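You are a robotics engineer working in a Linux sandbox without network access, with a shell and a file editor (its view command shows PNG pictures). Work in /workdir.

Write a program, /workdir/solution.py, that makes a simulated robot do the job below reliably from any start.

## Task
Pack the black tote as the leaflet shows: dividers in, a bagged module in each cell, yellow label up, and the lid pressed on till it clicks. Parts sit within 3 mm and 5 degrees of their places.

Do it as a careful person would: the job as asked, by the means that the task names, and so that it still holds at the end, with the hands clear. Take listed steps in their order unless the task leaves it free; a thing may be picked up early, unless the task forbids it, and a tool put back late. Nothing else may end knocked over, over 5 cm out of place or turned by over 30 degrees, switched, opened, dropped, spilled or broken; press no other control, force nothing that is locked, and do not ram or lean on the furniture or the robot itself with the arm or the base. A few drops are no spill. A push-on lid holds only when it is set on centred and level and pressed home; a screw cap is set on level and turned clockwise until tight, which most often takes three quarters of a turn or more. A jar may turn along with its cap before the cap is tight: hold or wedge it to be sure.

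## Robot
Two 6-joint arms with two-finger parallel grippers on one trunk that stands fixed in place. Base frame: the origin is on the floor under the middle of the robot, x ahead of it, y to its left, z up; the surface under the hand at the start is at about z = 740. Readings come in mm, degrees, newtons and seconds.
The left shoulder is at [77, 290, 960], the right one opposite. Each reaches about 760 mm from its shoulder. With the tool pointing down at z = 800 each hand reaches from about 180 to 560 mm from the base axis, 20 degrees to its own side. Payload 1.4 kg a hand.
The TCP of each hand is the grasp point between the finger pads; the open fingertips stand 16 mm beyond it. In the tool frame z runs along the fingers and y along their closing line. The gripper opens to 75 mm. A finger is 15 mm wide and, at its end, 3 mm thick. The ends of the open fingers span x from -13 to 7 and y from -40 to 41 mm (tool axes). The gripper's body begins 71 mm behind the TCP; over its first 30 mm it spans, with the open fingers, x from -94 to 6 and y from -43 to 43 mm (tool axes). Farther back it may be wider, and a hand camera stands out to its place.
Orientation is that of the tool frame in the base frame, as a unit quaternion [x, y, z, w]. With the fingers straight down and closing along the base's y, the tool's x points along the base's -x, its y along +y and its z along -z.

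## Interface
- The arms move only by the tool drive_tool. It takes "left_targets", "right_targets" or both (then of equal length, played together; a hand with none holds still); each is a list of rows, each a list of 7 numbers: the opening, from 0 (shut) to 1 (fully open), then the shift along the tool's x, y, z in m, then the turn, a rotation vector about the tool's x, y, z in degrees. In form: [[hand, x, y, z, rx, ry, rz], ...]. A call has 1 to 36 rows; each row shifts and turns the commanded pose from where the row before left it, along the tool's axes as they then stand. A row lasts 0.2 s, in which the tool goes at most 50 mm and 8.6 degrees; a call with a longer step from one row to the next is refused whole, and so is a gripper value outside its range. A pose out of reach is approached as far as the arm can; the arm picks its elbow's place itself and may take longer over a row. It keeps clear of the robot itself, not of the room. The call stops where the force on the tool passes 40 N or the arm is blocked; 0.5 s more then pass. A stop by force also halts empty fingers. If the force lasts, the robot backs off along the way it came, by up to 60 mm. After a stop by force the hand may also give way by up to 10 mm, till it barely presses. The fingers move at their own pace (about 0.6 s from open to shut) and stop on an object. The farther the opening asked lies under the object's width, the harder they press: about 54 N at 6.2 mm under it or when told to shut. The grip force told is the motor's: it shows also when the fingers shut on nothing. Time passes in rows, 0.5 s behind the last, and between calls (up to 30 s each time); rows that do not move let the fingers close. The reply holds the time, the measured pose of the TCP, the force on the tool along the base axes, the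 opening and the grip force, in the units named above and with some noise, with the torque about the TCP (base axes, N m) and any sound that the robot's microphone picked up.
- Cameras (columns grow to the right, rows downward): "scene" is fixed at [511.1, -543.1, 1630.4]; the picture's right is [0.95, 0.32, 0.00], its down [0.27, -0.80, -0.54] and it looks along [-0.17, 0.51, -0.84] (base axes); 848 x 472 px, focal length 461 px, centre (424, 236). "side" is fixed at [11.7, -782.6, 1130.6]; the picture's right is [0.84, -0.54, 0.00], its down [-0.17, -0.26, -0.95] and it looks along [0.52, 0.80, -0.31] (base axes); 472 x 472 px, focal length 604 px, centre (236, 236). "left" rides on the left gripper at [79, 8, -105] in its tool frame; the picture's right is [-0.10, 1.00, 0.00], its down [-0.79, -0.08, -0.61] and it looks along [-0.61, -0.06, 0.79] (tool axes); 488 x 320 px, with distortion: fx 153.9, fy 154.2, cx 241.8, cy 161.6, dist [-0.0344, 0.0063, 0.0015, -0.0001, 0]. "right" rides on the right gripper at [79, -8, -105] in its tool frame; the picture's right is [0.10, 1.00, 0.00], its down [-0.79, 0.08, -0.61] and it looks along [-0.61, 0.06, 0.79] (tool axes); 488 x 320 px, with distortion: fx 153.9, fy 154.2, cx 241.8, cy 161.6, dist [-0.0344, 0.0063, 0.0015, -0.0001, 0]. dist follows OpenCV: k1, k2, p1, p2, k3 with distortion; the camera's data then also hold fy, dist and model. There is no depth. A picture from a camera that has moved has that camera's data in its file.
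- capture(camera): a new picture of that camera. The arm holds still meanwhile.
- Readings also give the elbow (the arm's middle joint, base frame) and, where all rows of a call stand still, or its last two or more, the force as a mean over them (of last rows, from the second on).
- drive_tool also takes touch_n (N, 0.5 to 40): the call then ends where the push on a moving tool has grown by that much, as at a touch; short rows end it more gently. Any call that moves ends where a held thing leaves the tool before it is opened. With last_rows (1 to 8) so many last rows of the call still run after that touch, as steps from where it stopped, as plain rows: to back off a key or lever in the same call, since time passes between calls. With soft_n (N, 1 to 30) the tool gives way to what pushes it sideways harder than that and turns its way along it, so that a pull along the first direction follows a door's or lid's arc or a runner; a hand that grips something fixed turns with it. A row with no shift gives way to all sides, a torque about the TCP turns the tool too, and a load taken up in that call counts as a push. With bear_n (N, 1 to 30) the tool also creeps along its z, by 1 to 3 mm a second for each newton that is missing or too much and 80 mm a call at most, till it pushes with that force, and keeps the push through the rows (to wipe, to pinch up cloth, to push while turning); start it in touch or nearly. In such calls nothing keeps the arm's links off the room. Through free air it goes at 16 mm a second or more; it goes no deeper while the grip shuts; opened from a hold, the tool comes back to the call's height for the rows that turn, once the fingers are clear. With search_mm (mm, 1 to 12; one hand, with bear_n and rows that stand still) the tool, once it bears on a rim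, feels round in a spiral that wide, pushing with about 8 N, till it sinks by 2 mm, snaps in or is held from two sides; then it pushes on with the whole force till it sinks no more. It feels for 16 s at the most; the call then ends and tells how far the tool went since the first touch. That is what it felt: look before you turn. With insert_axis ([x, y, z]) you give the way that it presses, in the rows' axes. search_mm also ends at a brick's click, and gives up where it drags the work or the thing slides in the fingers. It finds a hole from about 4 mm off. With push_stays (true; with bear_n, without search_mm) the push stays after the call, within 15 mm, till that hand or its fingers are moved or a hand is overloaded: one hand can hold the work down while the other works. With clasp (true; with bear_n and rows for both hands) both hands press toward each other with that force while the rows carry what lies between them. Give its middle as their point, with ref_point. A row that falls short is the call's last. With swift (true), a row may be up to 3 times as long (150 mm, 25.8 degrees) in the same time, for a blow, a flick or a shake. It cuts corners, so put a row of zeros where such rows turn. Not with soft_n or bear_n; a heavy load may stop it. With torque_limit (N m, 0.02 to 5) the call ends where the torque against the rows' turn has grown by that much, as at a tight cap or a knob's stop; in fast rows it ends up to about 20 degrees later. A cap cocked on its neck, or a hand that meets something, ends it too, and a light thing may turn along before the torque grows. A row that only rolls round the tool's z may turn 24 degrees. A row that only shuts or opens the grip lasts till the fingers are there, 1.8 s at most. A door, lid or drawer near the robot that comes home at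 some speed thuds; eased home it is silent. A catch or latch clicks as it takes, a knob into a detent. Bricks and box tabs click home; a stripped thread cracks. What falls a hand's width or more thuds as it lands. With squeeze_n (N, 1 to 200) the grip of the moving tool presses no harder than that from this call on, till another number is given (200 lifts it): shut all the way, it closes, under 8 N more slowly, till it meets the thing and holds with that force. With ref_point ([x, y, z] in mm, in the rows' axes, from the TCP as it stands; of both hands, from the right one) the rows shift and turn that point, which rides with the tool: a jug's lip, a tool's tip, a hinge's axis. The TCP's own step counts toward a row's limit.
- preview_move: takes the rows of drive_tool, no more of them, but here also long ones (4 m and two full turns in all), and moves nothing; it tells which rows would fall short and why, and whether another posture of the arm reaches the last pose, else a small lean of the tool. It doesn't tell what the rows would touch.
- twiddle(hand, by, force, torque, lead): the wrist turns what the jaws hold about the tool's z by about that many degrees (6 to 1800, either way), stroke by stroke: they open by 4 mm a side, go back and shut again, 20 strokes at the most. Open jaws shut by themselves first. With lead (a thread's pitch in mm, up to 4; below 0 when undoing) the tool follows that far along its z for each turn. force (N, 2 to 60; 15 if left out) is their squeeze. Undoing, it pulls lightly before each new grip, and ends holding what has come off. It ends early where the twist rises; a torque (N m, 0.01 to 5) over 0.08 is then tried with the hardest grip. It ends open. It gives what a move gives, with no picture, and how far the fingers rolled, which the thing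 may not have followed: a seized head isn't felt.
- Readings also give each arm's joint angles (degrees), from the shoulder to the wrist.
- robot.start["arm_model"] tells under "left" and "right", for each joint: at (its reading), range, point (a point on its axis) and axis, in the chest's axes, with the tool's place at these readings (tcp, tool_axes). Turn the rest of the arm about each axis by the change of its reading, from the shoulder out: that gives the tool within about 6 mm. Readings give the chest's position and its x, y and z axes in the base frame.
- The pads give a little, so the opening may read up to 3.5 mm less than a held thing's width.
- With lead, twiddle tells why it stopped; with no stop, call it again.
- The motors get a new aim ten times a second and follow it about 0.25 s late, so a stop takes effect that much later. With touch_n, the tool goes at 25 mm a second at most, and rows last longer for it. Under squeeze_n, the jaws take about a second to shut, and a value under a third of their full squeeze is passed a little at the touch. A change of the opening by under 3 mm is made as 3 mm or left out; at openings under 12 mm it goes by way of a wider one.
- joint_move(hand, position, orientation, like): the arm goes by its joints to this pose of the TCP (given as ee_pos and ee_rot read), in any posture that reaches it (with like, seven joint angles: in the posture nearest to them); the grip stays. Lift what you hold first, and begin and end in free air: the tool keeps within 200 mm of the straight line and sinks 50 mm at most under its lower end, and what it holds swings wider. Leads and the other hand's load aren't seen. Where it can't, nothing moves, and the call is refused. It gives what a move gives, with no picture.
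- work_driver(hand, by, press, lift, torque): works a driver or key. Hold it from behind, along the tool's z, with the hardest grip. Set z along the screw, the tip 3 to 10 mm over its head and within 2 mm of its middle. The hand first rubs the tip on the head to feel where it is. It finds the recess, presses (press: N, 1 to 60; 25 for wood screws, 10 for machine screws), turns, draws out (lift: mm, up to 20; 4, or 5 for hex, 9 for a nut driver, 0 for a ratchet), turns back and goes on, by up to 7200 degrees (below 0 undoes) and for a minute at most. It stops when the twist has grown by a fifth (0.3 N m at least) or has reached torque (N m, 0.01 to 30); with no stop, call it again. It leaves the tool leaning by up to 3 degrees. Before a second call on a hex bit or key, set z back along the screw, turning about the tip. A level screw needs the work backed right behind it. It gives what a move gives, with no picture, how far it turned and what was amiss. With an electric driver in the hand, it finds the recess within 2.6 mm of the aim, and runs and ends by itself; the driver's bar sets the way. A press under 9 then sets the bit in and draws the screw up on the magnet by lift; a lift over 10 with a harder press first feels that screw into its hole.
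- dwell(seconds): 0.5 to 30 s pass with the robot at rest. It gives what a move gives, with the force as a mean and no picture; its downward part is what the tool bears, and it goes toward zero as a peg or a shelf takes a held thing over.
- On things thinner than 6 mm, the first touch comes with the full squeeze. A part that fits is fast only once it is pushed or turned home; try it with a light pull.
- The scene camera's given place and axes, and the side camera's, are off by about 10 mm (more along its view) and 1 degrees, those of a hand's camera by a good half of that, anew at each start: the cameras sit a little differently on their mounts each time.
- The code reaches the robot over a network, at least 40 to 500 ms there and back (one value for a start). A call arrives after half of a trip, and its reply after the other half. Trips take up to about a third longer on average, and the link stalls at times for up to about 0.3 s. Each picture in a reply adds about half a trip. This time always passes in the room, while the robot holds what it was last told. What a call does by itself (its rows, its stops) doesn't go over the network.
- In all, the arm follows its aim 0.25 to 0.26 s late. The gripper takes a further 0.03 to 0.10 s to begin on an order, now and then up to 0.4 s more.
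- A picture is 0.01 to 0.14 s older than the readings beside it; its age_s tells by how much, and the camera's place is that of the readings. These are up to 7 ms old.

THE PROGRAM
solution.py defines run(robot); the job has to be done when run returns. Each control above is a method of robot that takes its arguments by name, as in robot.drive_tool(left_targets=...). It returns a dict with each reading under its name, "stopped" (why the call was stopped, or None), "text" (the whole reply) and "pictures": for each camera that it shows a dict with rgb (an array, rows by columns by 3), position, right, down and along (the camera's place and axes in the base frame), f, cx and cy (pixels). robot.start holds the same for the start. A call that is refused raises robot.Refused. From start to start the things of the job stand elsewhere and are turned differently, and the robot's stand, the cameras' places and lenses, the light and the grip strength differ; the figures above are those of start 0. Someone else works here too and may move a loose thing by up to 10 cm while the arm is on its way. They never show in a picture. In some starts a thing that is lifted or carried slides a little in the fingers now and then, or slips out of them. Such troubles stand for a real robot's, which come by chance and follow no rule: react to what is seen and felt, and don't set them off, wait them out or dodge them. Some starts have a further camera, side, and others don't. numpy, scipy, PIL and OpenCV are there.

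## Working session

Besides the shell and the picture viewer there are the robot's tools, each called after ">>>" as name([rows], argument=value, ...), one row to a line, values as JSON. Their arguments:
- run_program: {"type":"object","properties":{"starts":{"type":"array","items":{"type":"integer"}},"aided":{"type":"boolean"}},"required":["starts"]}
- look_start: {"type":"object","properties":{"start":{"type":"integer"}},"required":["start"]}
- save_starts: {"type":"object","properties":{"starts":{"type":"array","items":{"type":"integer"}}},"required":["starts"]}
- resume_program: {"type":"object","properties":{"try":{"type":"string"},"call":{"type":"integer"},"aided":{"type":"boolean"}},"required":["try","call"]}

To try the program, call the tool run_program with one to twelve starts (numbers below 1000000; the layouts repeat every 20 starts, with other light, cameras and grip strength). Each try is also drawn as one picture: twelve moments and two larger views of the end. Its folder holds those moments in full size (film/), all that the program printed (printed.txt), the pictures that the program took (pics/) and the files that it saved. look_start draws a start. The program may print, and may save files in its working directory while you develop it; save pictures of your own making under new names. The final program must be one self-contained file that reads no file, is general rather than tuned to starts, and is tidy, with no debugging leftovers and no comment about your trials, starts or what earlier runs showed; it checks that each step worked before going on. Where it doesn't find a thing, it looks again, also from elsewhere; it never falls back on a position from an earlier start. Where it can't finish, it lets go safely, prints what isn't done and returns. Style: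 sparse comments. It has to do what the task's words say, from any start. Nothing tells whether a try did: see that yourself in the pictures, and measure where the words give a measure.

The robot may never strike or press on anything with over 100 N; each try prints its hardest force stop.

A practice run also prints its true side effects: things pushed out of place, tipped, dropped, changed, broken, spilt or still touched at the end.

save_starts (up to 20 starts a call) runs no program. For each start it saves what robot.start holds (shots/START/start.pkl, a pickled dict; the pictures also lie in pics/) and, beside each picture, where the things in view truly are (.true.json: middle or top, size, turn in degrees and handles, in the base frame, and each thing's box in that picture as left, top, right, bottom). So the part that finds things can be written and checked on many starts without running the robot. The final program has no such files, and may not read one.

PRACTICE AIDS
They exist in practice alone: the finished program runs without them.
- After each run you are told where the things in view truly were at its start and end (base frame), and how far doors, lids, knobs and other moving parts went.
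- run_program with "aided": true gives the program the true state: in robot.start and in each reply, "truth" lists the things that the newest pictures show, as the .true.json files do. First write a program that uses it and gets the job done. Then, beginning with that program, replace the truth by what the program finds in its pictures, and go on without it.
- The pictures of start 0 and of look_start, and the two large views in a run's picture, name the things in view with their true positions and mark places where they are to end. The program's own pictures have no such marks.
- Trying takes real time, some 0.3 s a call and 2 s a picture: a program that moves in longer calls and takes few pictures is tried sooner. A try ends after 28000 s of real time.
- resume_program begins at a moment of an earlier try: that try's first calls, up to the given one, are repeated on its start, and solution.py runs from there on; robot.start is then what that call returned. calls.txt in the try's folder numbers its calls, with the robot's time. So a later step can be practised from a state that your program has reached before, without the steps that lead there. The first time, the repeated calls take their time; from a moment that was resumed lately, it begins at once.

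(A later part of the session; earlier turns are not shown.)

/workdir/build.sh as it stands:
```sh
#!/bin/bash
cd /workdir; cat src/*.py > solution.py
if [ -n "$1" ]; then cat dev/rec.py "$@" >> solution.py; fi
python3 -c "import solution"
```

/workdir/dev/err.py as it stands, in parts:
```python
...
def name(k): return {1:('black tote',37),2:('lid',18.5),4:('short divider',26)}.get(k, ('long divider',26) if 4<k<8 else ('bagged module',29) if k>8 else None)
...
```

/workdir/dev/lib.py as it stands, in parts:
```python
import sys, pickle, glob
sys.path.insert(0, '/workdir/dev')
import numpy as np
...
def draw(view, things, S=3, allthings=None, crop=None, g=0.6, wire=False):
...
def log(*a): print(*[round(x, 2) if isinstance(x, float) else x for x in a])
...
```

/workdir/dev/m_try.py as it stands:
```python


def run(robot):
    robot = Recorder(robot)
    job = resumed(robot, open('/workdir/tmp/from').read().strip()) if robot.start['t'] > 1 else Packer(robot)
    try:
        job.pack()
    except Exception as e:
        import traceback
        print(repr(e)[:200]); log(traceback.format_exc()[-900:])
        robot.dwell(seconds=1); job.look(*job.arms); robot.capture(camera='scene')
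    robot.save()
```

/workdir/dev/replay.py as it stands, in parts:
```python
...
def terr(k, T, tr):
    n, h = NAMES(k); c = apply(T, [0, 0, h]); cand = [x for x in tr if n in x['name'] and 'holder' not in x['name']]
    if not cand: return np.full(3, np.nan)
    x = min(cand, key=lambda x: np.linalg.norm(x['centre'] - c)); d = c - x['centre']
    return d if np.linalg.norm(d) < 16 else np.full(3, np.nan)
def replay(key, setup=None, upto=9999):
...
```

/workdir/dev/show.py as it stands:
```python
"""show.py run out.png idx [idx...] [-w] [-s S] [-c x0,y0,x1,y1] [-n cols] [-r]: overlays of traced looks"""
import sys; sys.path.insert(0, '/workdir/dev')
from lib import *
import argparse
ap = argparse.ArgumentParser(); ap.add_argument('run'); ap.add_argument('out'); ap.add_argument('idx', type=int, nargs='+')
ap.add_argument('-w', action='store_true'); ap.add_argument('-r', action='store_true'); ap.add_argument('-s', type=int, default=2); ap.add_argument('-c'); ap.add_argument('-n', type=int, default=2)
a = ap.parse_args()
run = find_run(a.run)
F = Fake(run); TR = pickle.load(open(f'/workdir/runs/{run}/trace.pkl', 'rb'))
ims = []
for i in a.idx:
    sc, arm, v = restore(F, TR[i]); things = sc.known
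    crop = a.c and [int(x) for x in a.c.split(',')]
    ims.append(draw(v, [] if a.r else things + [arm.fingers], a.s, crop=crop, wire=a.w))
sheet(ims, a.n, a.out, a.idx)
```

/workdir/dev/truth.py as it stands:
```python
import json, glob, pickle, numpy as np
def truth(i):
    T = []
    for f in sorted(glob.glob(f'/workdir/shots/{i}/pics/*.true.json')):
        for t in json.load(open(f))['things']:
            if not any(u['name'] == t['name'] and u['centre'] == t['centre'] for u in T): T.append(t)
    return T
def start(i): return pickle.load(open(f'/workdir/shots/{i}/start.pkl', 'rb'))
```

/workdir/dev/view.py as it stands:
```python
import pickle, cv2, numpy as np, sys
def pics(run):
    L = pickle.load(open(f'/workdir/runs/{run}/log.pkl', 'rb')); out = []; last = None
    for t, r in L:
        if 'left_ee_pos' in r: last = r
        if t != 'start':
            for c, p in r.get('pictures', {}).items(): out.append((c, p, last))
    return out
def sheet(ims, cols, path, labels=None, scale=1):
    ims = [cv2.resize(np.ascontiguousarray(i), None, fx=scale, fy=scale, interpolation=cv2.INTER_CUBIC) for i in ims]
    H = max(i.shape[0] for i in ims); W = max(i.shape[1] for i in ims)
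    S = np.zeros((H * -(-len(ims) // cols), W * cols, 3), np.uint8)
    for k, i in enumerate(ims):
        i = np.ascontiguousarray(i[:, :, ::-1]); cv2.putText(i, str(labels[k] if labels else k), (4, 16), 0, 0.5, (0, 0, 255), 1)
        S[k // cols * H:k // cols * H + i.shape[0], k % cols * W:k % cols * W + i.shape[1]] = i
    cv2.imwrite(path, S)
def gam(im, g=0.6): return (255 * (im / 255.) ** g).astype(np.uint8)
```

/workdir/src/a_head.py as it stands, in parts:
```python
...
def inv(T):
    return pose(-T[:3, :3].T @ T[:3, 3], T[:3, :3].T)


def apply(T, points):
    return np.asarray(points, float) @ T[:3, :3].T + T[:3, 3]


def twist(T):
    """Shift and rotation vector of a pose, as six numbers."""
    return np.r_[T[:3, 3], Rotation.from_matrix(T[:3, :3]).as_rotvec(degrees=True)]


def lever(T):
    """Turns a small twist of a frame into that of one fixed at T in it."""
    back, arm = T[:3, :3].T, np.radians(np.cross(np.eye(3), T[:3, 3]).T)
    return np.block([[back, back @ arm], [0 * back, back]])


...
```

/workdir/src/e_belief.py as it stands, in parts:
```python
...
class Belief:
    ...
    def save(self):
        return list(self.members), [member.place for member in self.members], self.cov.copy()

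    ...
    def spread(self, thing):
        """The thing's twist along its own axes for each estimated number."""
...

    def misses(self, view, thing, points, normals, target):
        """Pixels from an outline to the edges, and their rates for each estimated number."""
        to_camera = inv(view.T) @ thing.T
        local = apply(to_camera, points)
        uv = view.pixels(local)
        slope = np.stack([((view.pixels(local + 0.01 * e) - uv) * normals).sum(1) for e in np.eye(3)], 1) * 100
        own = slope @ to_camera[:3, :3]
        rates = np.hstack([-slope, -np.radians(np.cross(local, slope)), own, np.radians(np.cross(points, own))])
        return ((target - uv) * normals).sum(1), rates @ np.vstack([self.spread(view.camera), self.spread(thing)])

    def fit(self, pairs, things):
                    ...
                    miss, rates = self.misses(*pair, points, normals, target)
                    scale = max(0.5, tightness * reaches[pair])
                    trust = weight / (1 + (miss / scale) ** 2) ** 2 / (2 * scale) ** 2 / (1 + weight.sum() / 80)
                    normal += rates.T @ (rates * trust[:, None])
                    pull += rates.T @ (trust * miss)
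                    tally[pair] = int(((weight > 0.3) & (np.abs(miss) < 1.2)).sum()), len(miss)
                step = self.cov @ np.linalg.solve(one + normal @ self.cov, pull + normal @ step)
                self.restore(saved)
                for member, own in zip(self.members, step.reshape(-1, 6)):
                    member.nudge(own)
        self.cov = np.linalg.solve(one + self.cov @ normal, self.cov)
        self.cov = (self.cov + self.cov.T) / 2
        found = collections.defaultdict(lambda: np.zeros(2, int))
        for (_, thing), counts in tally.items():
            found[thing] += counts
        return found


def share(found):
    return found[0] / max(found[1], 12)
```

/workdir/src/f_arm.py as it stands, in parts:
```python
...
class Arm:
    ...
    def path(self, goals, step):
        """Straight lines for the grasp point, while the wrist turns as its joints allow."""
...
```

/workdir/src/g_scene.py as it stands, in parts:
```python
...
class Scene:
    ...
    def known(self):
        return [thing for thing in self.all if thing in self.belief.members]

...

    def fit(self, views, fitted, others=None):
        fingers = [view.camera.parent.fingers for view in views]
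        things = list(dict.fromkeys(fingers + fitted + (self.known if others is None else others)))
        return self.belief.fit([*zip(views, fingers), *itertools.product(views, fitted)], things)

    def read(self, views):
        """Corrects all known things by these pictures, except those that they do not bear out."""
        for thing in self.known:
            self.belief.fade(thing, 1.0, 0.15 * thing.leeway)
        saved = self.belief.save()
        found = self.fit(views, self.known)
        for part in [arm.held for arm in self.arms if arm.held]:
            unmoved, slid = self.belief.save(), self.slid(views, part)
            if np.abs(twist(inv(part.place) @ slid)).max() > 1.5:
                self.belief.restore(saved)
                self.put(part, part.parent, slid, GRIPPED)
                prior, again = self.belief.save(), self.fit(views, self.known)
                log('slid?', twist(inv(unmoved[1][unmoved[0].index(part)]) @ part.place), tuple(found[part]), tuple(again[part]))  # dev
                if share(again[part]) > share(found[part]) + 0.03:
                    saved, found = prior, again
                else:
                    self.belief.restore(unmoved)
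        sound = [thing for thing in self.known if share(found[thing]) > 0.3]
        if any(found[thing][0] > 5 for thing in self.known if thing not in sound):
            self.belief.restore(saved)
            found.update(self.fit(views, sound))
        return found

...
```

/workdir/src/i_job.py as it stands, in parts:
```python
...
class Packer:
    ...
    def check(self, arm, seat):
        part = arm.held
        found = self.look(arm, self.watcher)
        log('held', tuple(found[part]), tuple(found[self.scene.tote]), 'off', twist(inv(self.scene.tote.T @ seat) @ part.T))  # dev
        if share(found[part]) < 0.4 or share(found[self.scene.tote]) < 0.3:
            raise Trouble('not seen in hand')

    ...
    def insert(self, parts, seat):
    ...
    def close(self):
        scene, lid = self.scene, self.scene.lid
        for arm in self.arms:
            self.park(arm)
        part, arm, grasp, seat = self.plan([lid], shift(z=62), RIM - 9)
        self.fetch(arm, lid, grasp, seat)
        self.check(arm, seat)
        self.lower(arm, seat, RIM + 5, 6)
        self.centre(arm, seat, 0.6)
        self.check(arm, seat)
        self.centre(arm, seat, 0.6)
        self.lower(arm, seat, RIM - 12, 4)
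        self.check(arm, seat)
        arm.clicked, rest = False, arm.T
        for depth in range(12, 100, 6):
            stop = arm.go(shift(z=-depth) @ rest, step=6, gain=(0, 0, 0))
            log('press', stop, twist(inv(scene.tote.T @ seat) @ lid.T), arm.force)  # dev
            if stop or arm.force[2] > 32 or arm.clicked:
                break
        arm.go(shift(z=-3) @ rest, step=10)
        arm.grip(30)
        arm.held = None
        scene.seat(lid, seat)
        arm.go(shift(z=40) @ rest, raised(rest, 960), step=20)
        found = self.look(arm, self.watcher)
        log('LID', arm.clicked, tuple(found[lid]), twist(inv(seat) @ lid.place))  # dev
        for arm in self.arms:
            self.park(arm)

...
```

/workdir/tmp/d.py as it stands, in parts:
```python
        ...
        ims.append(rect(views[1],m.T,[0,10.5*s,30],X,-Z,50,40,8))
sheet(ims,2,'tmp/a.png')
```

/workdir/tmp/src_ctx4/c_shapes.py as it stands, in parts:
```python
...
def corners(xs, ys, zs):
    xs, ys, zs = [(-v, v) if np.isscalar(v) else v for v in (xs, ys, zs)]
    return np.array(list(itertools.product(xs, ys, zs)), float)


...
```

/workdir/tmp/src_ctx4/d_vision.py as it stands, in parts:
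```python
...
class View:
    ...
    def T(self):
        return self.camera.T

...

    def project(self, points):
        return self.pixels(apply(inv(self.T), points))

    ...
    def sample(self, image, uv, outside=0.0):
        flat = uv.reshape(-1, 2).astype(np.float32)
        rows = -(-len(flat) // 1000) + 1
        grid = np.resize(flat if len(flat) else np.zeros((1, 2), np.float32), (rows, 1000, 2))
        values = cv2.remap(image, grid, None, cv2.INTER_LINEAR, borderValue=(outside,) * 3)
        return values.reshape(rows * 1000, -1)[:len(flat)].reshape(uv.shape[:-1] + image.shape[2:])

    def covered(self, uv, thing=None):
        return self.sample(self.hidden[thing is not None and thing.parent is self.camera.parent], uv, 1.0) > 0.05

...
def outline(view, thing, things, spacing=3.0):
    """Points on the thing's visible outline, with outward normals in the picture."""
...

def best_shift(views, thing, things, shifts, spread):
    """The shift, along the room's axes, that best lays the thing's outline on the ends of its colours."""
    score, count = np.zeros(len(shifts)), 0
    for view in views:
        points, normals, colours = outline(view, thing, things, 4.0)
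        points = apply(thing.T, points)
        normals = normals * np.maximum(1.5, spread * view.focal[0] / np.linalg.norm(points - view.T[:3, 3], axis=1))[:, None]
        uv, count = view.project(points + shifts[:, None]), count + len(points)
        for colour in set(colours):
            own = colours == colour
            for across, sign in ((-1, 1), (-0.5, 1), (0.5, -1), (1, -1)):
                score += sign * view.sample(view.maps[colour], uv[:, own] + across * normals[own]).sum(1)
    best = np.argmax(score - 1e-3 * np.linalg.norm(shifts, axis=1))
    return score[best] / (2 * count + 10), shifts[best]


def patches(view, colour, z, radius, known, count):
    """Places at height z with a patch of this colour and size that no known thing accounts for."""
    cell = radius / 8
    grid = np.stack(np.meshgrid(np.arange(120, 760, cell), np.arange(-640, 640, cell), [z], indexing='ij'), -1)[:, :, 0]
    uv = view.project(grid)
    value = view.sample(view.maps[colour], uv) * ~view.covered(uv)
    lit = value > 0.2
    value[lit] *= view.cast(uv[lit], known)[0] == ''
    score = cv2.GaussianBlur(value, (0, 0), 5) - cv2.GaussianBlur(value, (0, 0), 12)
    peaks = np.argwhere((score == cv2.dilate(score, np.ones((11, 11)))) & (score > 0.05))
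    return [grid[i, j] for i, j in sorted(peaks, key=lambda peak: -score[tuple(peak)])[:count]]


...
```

```bash
cd /workdir; cp -r src tmp/src_ctx5; python3 - <<'E'
import re
p='src/d_vision.py'; s=open(p).read()
old=s[s.index('def best_shift('):s.index('def patches(')]
new='''def contrast(view, uv, normals, colours):
    """For each point of many guessed outlines, how much more of its colour lies inside than outside."""
    score = np.zeros(uv.shape[:-1], np.float32)
    for colour in set(colours):
        own = colours == colour
        for across, sign in ((-1, 1), (-0.5, 1), (0.5, -1), (1, -1)):
            score[:, own] += sign / 2 * view.sample(view.maps[colour], uv[:, own] + across * normals[own])
    return score


def best_shift(views, thing, things, shifts, spread):
    """The shift, along the room's axes, that best lays the thing's outline on the ends of its colours."""
    score, count = np.zeros(len(shifts)), 0
    for view in views:
        points, normals, colours = outline(view, thing, things, 4.0)
        points = apply(thing.T, points)
        normals = normals * np.maximum(1.5, spread * view.focal[0] / np.linalg.norm(points - view.T[:3, 3], axis=1))[:, None]
        score, count = score + contrast(view, view.project(points + shifts[:, None]), normals, colours).sum(1), count + len(points)
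    best = np.argmax(score - 1e-3 * np.linalg.norm(shifts, axis=1))
    return score[best] / (count + 5), shifts[best]


'''
s=s.replace(old,new); open(p,'w').write(s)
p='src/e_belief.py'; s=open(p).read()
old=s[s.index('    def misses('):s.index('    def fit(')]
new='''    def motion(self, view, thing, points):
        """Where a thing's points lie before a camera, and how they move with each estimated number."""
        to_camera = inv(view.T) @ thing.T
        local = apply(to_camera, points)
        rates = lever(inv(to_camera)) @ self.spread(thing) - self.spread(view.camera)
        return local, rates[:3] + np.radians(np.cross(local[:, None], np.eye(3))) @ rates[3:]

    def misses(self, view, thing, points, normals, target):
        """Pixels from an outline to the edges, and their rates for each estimated number."""
        to_camera = inv(view.T) @ thing.T
        local = apply(to_camera, points)
        slope = (normals[:, None] @ view.slopes(local))[:, 0]
        rates = lever(inv(to_camera)) @ self.spread(thing) - self.spread(view.camera)
        return ((target - view.pixels(local)) * normals).sum(1), np.hstack([slope, np.radians(np.cross(local, slope))]) @ rates

    def align(self, view, things, step=3.5):
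        """Where the picture is too unsure for the edge fit, tries out the three ways in which it is most so."""
        outlines = [outline(view, thing, things, 5.0) for thing in things]
        moves = [self.motion(view, thing, marks[0]) for thing, marks in zip(things, outlines)]
        local, rates, _, normals, colours = map(np.concatenate, (*zip(*moves), *zip(*outlines)))
        if len(local) < 20:
            return
        values, vectors = np.linalg.eigh(self.cov)
        root = vectors * np.sqrt(np.maximum(values, 0))
        _, pixels, ways = np.linalg.svd((view.slopes(local) @ rates).reshape(-1, len(root)) @ root, full_matrices=False)
        pixels, ways = pixels[:3] / np.sqrt(len(local)), root @ ways[:3].T
        if pixels[0] < step:
            return
        counts = np.minimum(3.2 * pixels / step, [15, 10, 5]).astype(int)
        guesses = corners(*[np.arange(-n, n + 1) * max(step / size, 3.2 / (n + 1)) for n, size in zip(counts, pixels)])
        score = []
        for some in np.array_split(guesses, len(guesses) // 500 + 1):
            uv = view.pixels(local + np.moveaxis(rates @ ways @ some.T, 2, 0))
            score.extend((contrast(view, uv, 5 * normals, colours) * ~view.covered(uv)).mean(1) - 0.004 * (some ** 2).sum(1))
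        trust = (counts > 0) / (1 + (0.7 * step / pixels) ** 2)
        log('align', pixels, guesses[np.argmax(score)], max(score), len(local))  # dev
        self.nudge(ways @ (trust * guesses[np.argmax(score)]))
        self.cov = self.cov - ways * trust @ ways.T

    def nudge(self, step):
        for member, own in zip(self.members, step.reshape(-1, 6)):
            member.nudge(own)

'''
s=s.replace(old,new)
s=s.replace('''                for member, own in zip(self.members, step.reshape(-1, 6)):
                    member.nudge(own)
        self.cov = np.linalg''','''                self.nudge(step)
        self.cov = np.linalg''')
open(p,'w').write(s)
p='src/d_vision.py'; s=open(p).read()
s=s.replace('''    def project(self, points):''','''    def slopes(self, local):
        return np.stack([self.pixels(local + 0.01 * axis) - self.pixels(local) for axis in np.eye(3)], -1) * 100

    def project(self, points):''')
open(p,'w').write(s)
p='src/g_scene.py'; s=open(p).read()
s=s.replace('''        saved = self.belief.save()
        found = self.fit(views, self.known)
''','''        for view in views if self.known else ():
            self.belief.align(view, self.known)
        saved = self.belief.save()
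        found = self.fit(views, self.known)
''')
open(p,'w').write(s)
E
cat > tmp/t.py <<'E'
import sys; sys.path.insert(0,'/workdir/dev')
from replay import *
import lib
def lg(*a):
    if a[0] in('align',): print('    ',*[x.round(1) if isinstance(x,np.ndarray) else round(float(x),2) if not isinstance(x,str) else x for x in a])
lib.log=lg
# motion check
for key in sys.argv[2:]:
  for i, sc, views, found, tr in replay(key, upto=int(sys.argv[1])):
    print(i, views[0].camera.parent.hand[0], *['%s %s %d/%d'%(t.name[:4], t.T[:2,3].round(), *found[t]) for t in (sc.tote, sc.lid, sc.card_holder, sc.bag_holder) if t in sc.known])
E
python3 - <<'E'
import sys; sys.path.insert(0,'/workdir/dev')
from lib import *
v=np.array([[1.,2,3]]); w=np.array([.3,-.2,.5]); print(np.cross(v[:,None],np.eye(3))@w, np.cross(w,v))
E
time python3 tmp/t.py 9 015_start21
```

```text
[[-1.6 -0.4  0.8]] [[-1.6 -0.4  0.8]]
0 r
1 r tote [ 445. -114.] 0/0
     align [12.2  9.2  2.6] [-1.4  1.1  0. ] 0.7 63.0
2 l tote [ 438. -121.] 36/46 lid [ 252. -154.] 0/0
     align [13.8  6.5  3.1] [-0.5  1.6  0. ] 0.69 128.0
3 r tote [ 434. -120.] 76/82 lid [ 247. -151.] 51/56 bag  [ 357. -423.] 0/0
     align [4.  3.9 0.8] [-1.8  0.9  0. ] 0.71 160.0
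4 l tote [ 429. -117.] 39/42 lid [ 243. -152.] 85/85 divi [369. 184.] 0/0 bag  [ 359. -422.] 40/41
     align [4.5 3.5 1.3] [-0.8  0.   0. ] 0.53 445.0
5 l tote [ 429. -117.] 20/24 lid [ 243. -152.] 13/13 divi [369. 185.] 51/51 bag  [ 359. -422.] 0/0
6 l tote [ 429. -117.] 20/24 lid [ 243. -152.] 10/10 divi [369. 185.] 37/71 bag  [ 359. -422.] 0/0
     align [4.5 3.5 2. ] [ 0. -1.  0.] 0.64 288.0
8 l tote [ 427. -116.] 288/312 lid [ 241. -150.] 104/104 divi [369. 186.] 6/37 bag  [ 357. -422.] 120/132
real	0m17.704s
user	0m17.173s
sys	0m0.511s
```

```bash
cd /workdir; cat > tmp/t2.py <<'E'
import sys; sys.path.insert(0,'/workdir/dev')
from replay import *
key=sys.argv[1]; idx=[int(x) for x in sys.argv[2:]]; ims=[]
for i, sc, views, found, tr in replay(key, upto=max(idx)):
    if i in idx:
        for v in views: ims.append(draw(v, sc.known+[v.camera.parent.fingers], 2))
        print(i,[(t.name[:5],t.T[:3,3].round(1),twist(t.place)[:3].round(1),*found[t]) for t in sc.known[:8]])
sheet(ims,2,'tmp/a.png')
E
python3 tmp/t2.py 015_start21 5 6 8
```

```text
5 [('nest', array([ 428.7, -117.1,  740. ]), array([ 428.7, -117.1,  740. ]), np.int64(13), np.int64(25)), ('tote', array([ 428.7, -117.2,  740. ]), array([-0.1, -0. , -0. ]), np.int64(20), np.int64(24)), ('lid', array([ 242.5, -152.2,  740. ]), array([ 242.5, -152.2,  740. ]), np.int64(13), np.int64(13)), ('divid', array([369.2, 184.5, 740. ]), array([369.2, 184.5, 740. ]), np.int64(51), np.int64(51)), ('short', array([315.6, 192.5, 746. ]), array([ -0.1, -54.2,   6. ]), np.int64(107), np.int64(119)), ('long ', array([351.1, 187.1, 746. ]), array([  0.1, -18.3,   6. ]), np.int64(136), np.int64(182)), ('long ', array([386.7, 181.9, 746. ]), array([ 0.1, 17.7,  6. ]), np.int64(102), np.int64(159)), ('long ', array([422.4,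 176.6, 746. ]), array([ 0. , 53.8,  6. ]), np.int64(120), np.int64(176))]
6 [('nest', array([ 428.7, -117.2,  740. ]), array([ 428.7, -117.2,  740. ]), np.int64(11), np.int64(14)), ('tote', array([ 428.7, -117.3,  740. ]), array([-0.1,  0. , -0. ]), np.int64(20), np.int64(24)), ('lid', array([ 242.5, -152.2,  740. ]), array([ 242.5, -152.2,  740. ]), np.int64(10), np.int64(10)), ('divid', array([369.3, 184.6, 740. ]), array([369.3, 184.6, 740. ]), np.int64(37), np.int64(71)), ('short', array([315.7, 192.7, 746. ]), array([ -0.1, -54.3,   6. ]), np.int64(81), np.int64(91)), ('long ', array([351.3, 187.2, 746. ]), array([  0. , -18.2,   6. ]), np.int64(120), np.int64(173)), ('long ', array([386.9, 181.9, 746. ]), array([ 0. , 17.7,  6. ]), np.int64(97), np.int64(154)), ('long ', array([422.5, 176.6, 746. ]), array([ 0.1, 53.7,  6. ]), np.int64(157), np.int64(231))]
8 [('nest', array([ 427.7, -116.3,  740. ]), array([ 427.7, -116.3,  740. ]), np.int64(84), np.int64(85)), ('tote', array([ 427.4, -116.4,  740. ]), array([-0. ,  0.3, -0. ]), np.int64(288), np.int64(312)), ('lid', array([ 240.8, -149.8,  740. ]), array([ 240.8, -149.8,  740. ]), np.int64(104), np.int64(104)), ('divid', array([369.3, 185.7, 740. ]), array([369.3, 185.7, 740. ]), np.int64(6), np.int64(37)), ('short', array([443. , -90.5, 838.6]), array([13.8,  0. , 40.8]), np.int64(97), np.int64(114)), ('long ', array([351.3, 188.5, 746. ]), array([  0.1, -18.2,   6. ]), np.int64(0), np.int64(0)), ('long ', array([386.9, 183. , 746. ]), array([ 0. , 17.7,  6. ]), np.int64(0), np.int64(0)), ('long ', array([422.4, 177.5, 746. ]), array([ 0.1, 53.7,  6. ]), np.int64(82), np.int64(104))]
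```

View /workdir/tmp/a.png

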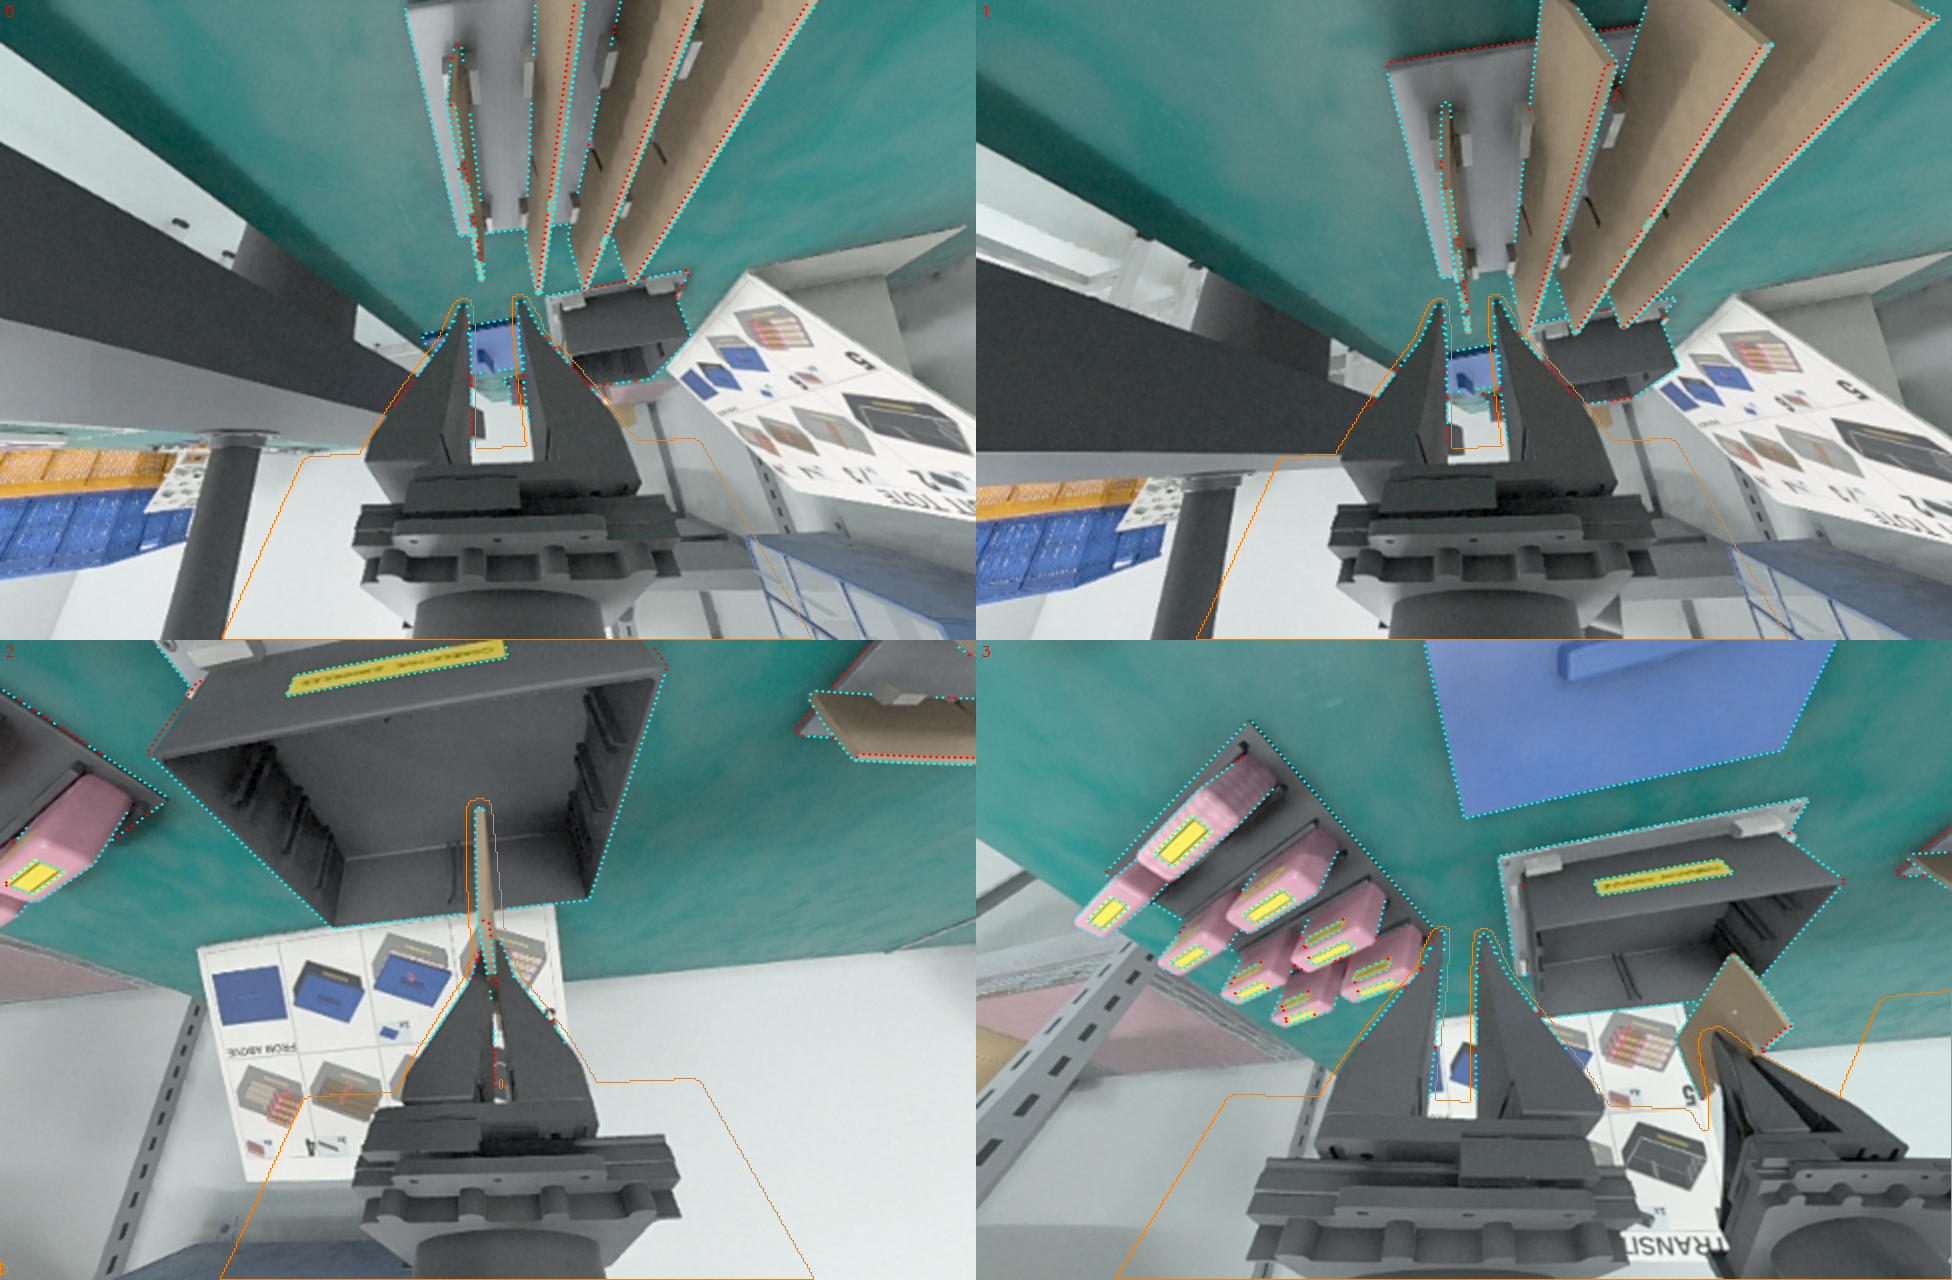

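```bash
cd /workdir; cat > dev/shares.py <<'E'
"""shares.py runs: distribution of the fit's shares per kind of thing"""
import sys; sys.path.insert(0,'/workdir/dev')
from replay import *
import lib, collections
A=[]
def lg(*a):
    if a[0]=='align': A.append(np.r_[a[1],a[2],a[3]])
lib.log=lg
for key in sys.argv[1:]:
    S=collections.defaultdict(list); R=[]; A.clear()
    for i, sc, views, found, tr in replay(key):
        for t in sc.known:
            if found[t][1]>=25:
                kind=t.name[-7:]+('@hand' if isinstance(t.parent,Arm) else '@tote' if t.parent is sc.tote else '')
                S[kind].append((share(found[t]),i))
        for a in sc.arms:
            if a.held and found[sc.tote][1]>50:
                k=sc.all.index(a.held); R.append([k,*(terr(k,a.held.T,tr)-terr(1,sc.tote.T,tr))])
    print(key,'aligned',len(A),'max z',np.abs(np.array(A)[:,3:6]).max().round(1),'min score',np.array(A)[:,6].min().round(2))
    for k,v in S.items():
        v=np.array(sorted(v)); print('  %-14s n=%3d'%(k,len(v)),np.percentile(v[:,0],[0,5,25,50]),'worst at',v[:3,1].astype(int))
    R=np.array(R)
    for nm, m in (('cards', (R[:, 0] > 3) & (R[:, 0] < 8)), ('modules', R[:, 0] > 8)):
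        if m.any(): print('  ',nm, np.nanmean(R[m, 1:], 0), np.nanstd(R[m, 1:], 0))
E
(python3 dev/shares.py 013_start0 013_start17 > tmp/s1.txt 2>&1 &) ; python3 dev/shares.py 015_start31 014_start11 013_start1 > tmp/s2.txt 2>&1; sleep 20; cat tmp/s1.txt tmp/s2.txt
```

```text
015_start31 aligned 5 max z 1.5 min score 0.52
  nest           n= 63 [0.46 0.69 0.94 0.98] worst at [75 74 64]
  tote           n= 57 [0.32 0.69 0.8  0.84] worst at [133  93  21]
  lid            n= 67 [0.85 0.89 0.95 0.96] worst at [69 67 81]
   holder        n= 92 [0.39 0.48 0.87 0.98] worst at [ 7 65 11]
  module         n=188 [0.   0.   0.83 0.88] worst at [54 55 64]
  divider        n= 32 [0.52 0.57 0.73 0.86] worst at [13  9 11]
  divider@hand   n= 12 [0.69 0.7  0.72 0.76] worst at [31 39 29]
  divider@tote   n=162 [0.   0.27 0.57 0.69] worst at [111 121 117]
  module@hand    n= 24 [0.64 0.74 0.79 0.82] worst at [ 51 121  49]
  module@tote    n=115 [0.59 0.67 0.74 0.83] worst at [124 124 107]
  lid@hand       n=  3 [0.91 0.92 0.93 0.95] worst at [131 129 127]
  lid@tote       n=  1 [0.88 0.88 0.88 0.88] worst at [133]
   cards [-0.12  0.03 -0.27] [0.33 0.29 0.29]
   modules [ 0.11 -0.57  0.13] [0.47 0.55 0.37]
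Traceback (most recent call last):
  File "/workdir/dev/shares.py", line 19, in <module>
    print(key,'aligned',len(A),'max z',np.abs(np.array(A)[:,3:6]).max().round(1),'min score',np.array(A)[:,6].min().round(2))
                                              ~~~~~~~~~~~^^^^^^^
IndexError: too many indices for array: array is 1-dimensional, but 2 were indexed
```

```bash
cd /workdir; sleep 30; cat tmp/s1.txt; python3 dev/show.py 015_start31 tmp/a.png 54 55 64 133 -s 1 -n 2
```

```text
013_start0 aligned 6 max z 2.9 min score 0.49
  nest           n= 69 [0.36 0.72 0.96 0.98] worst at [75 74 64]
  tote           n= 68 [0.27 0.83 0.87 0.92] worst at [135 133  93]
  lid            n= 57 [0.82 0.93 0.99 1.  ] worst at [44 37 57]
   holder        n=106 [0.19 0.36 0.87 0.99] worst at [89 91 87]
  module         n=172 [0.   0.   0.7  0.79] worst at [54 55 64]
  divider        n= 30 [0.67 0.69 0.84 0.92] worst at [35  5 24]
  divider@hand   n= 12 [0.48 0.6  0.72 0.73] worst at [31 29 19]
  divider@tote   n=166 [0.04 0.24 0.56 0.73] worst at [111 117 125]
  module@hand    n= 24 [0.6  0.65 0.81 0.83] worst at [ 81  51 101]
  module@tote    n=115 [0.   0.53 0.71 0.78] worst at [133 133 133]
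  lid@hand       n=  4 [0.76 0.79 0.89 0.97] worst at [133 127 131]
  lid@tote       n=  1 [0.66 0.66 0.66 0.66] worst at [135]
   cards [-0.28  0.2  -0.1 ] [0.68 0.34 0.51]
   modules [-0.13 -0.18  0.07] [0.42 0.59 0.33]
013_start17 aligned 5 max z 1.9 min score 0.44
  nest           n=  8 [0.54 0.63 0.82 0.96] worst at [16  3  2]
  tote           n=  7 [0.84 0.84 0.84 0.9 ] worst at [11  9 13]
  lid            n=  7 [1. 1. 1. 1.] worst at [2 3 7]
   holder        n= 14 [0.   0.   0.   0.44] worst at [ 7  9 11]
  divider        n= 26 [0.   0.   0.   0.01] worst at [7 7 9]
  divider@hand   n=  3 [0.82 0.82 0.82 0.82] worst at [ 7 11  9]
  module         n=  6 [0.82 0.83 0.87 0.88] worst at [13  9 13]
  divider@tote   n=  1 [0.82 0.82 0.82 0.82] worst at [13]
   cards [-1.23  0.   -0.03] [0.52 0.25 0.14]
```

View /workdir/tmp/a.png

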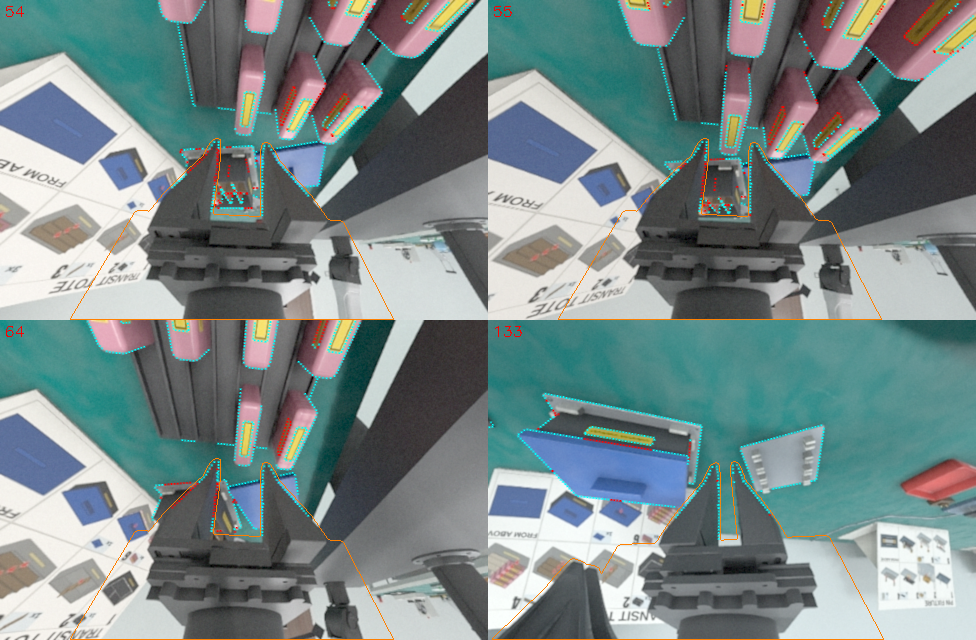

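```bash
cd /workdir; sed -i 's/arm.go(shift(z=40) @ rest, raised(rest, 960), step=20)/arm.go(shift(z=45) @ rest, step=20)/; s/share(found\[self.scene.tote\]) < 0.3:/share(found[self.scene.tote]) < 0.5 and part is not self.scene.lid:/' src/i_job.py; ./build.sh dev/m_try.py
```

```text
(no output)
```

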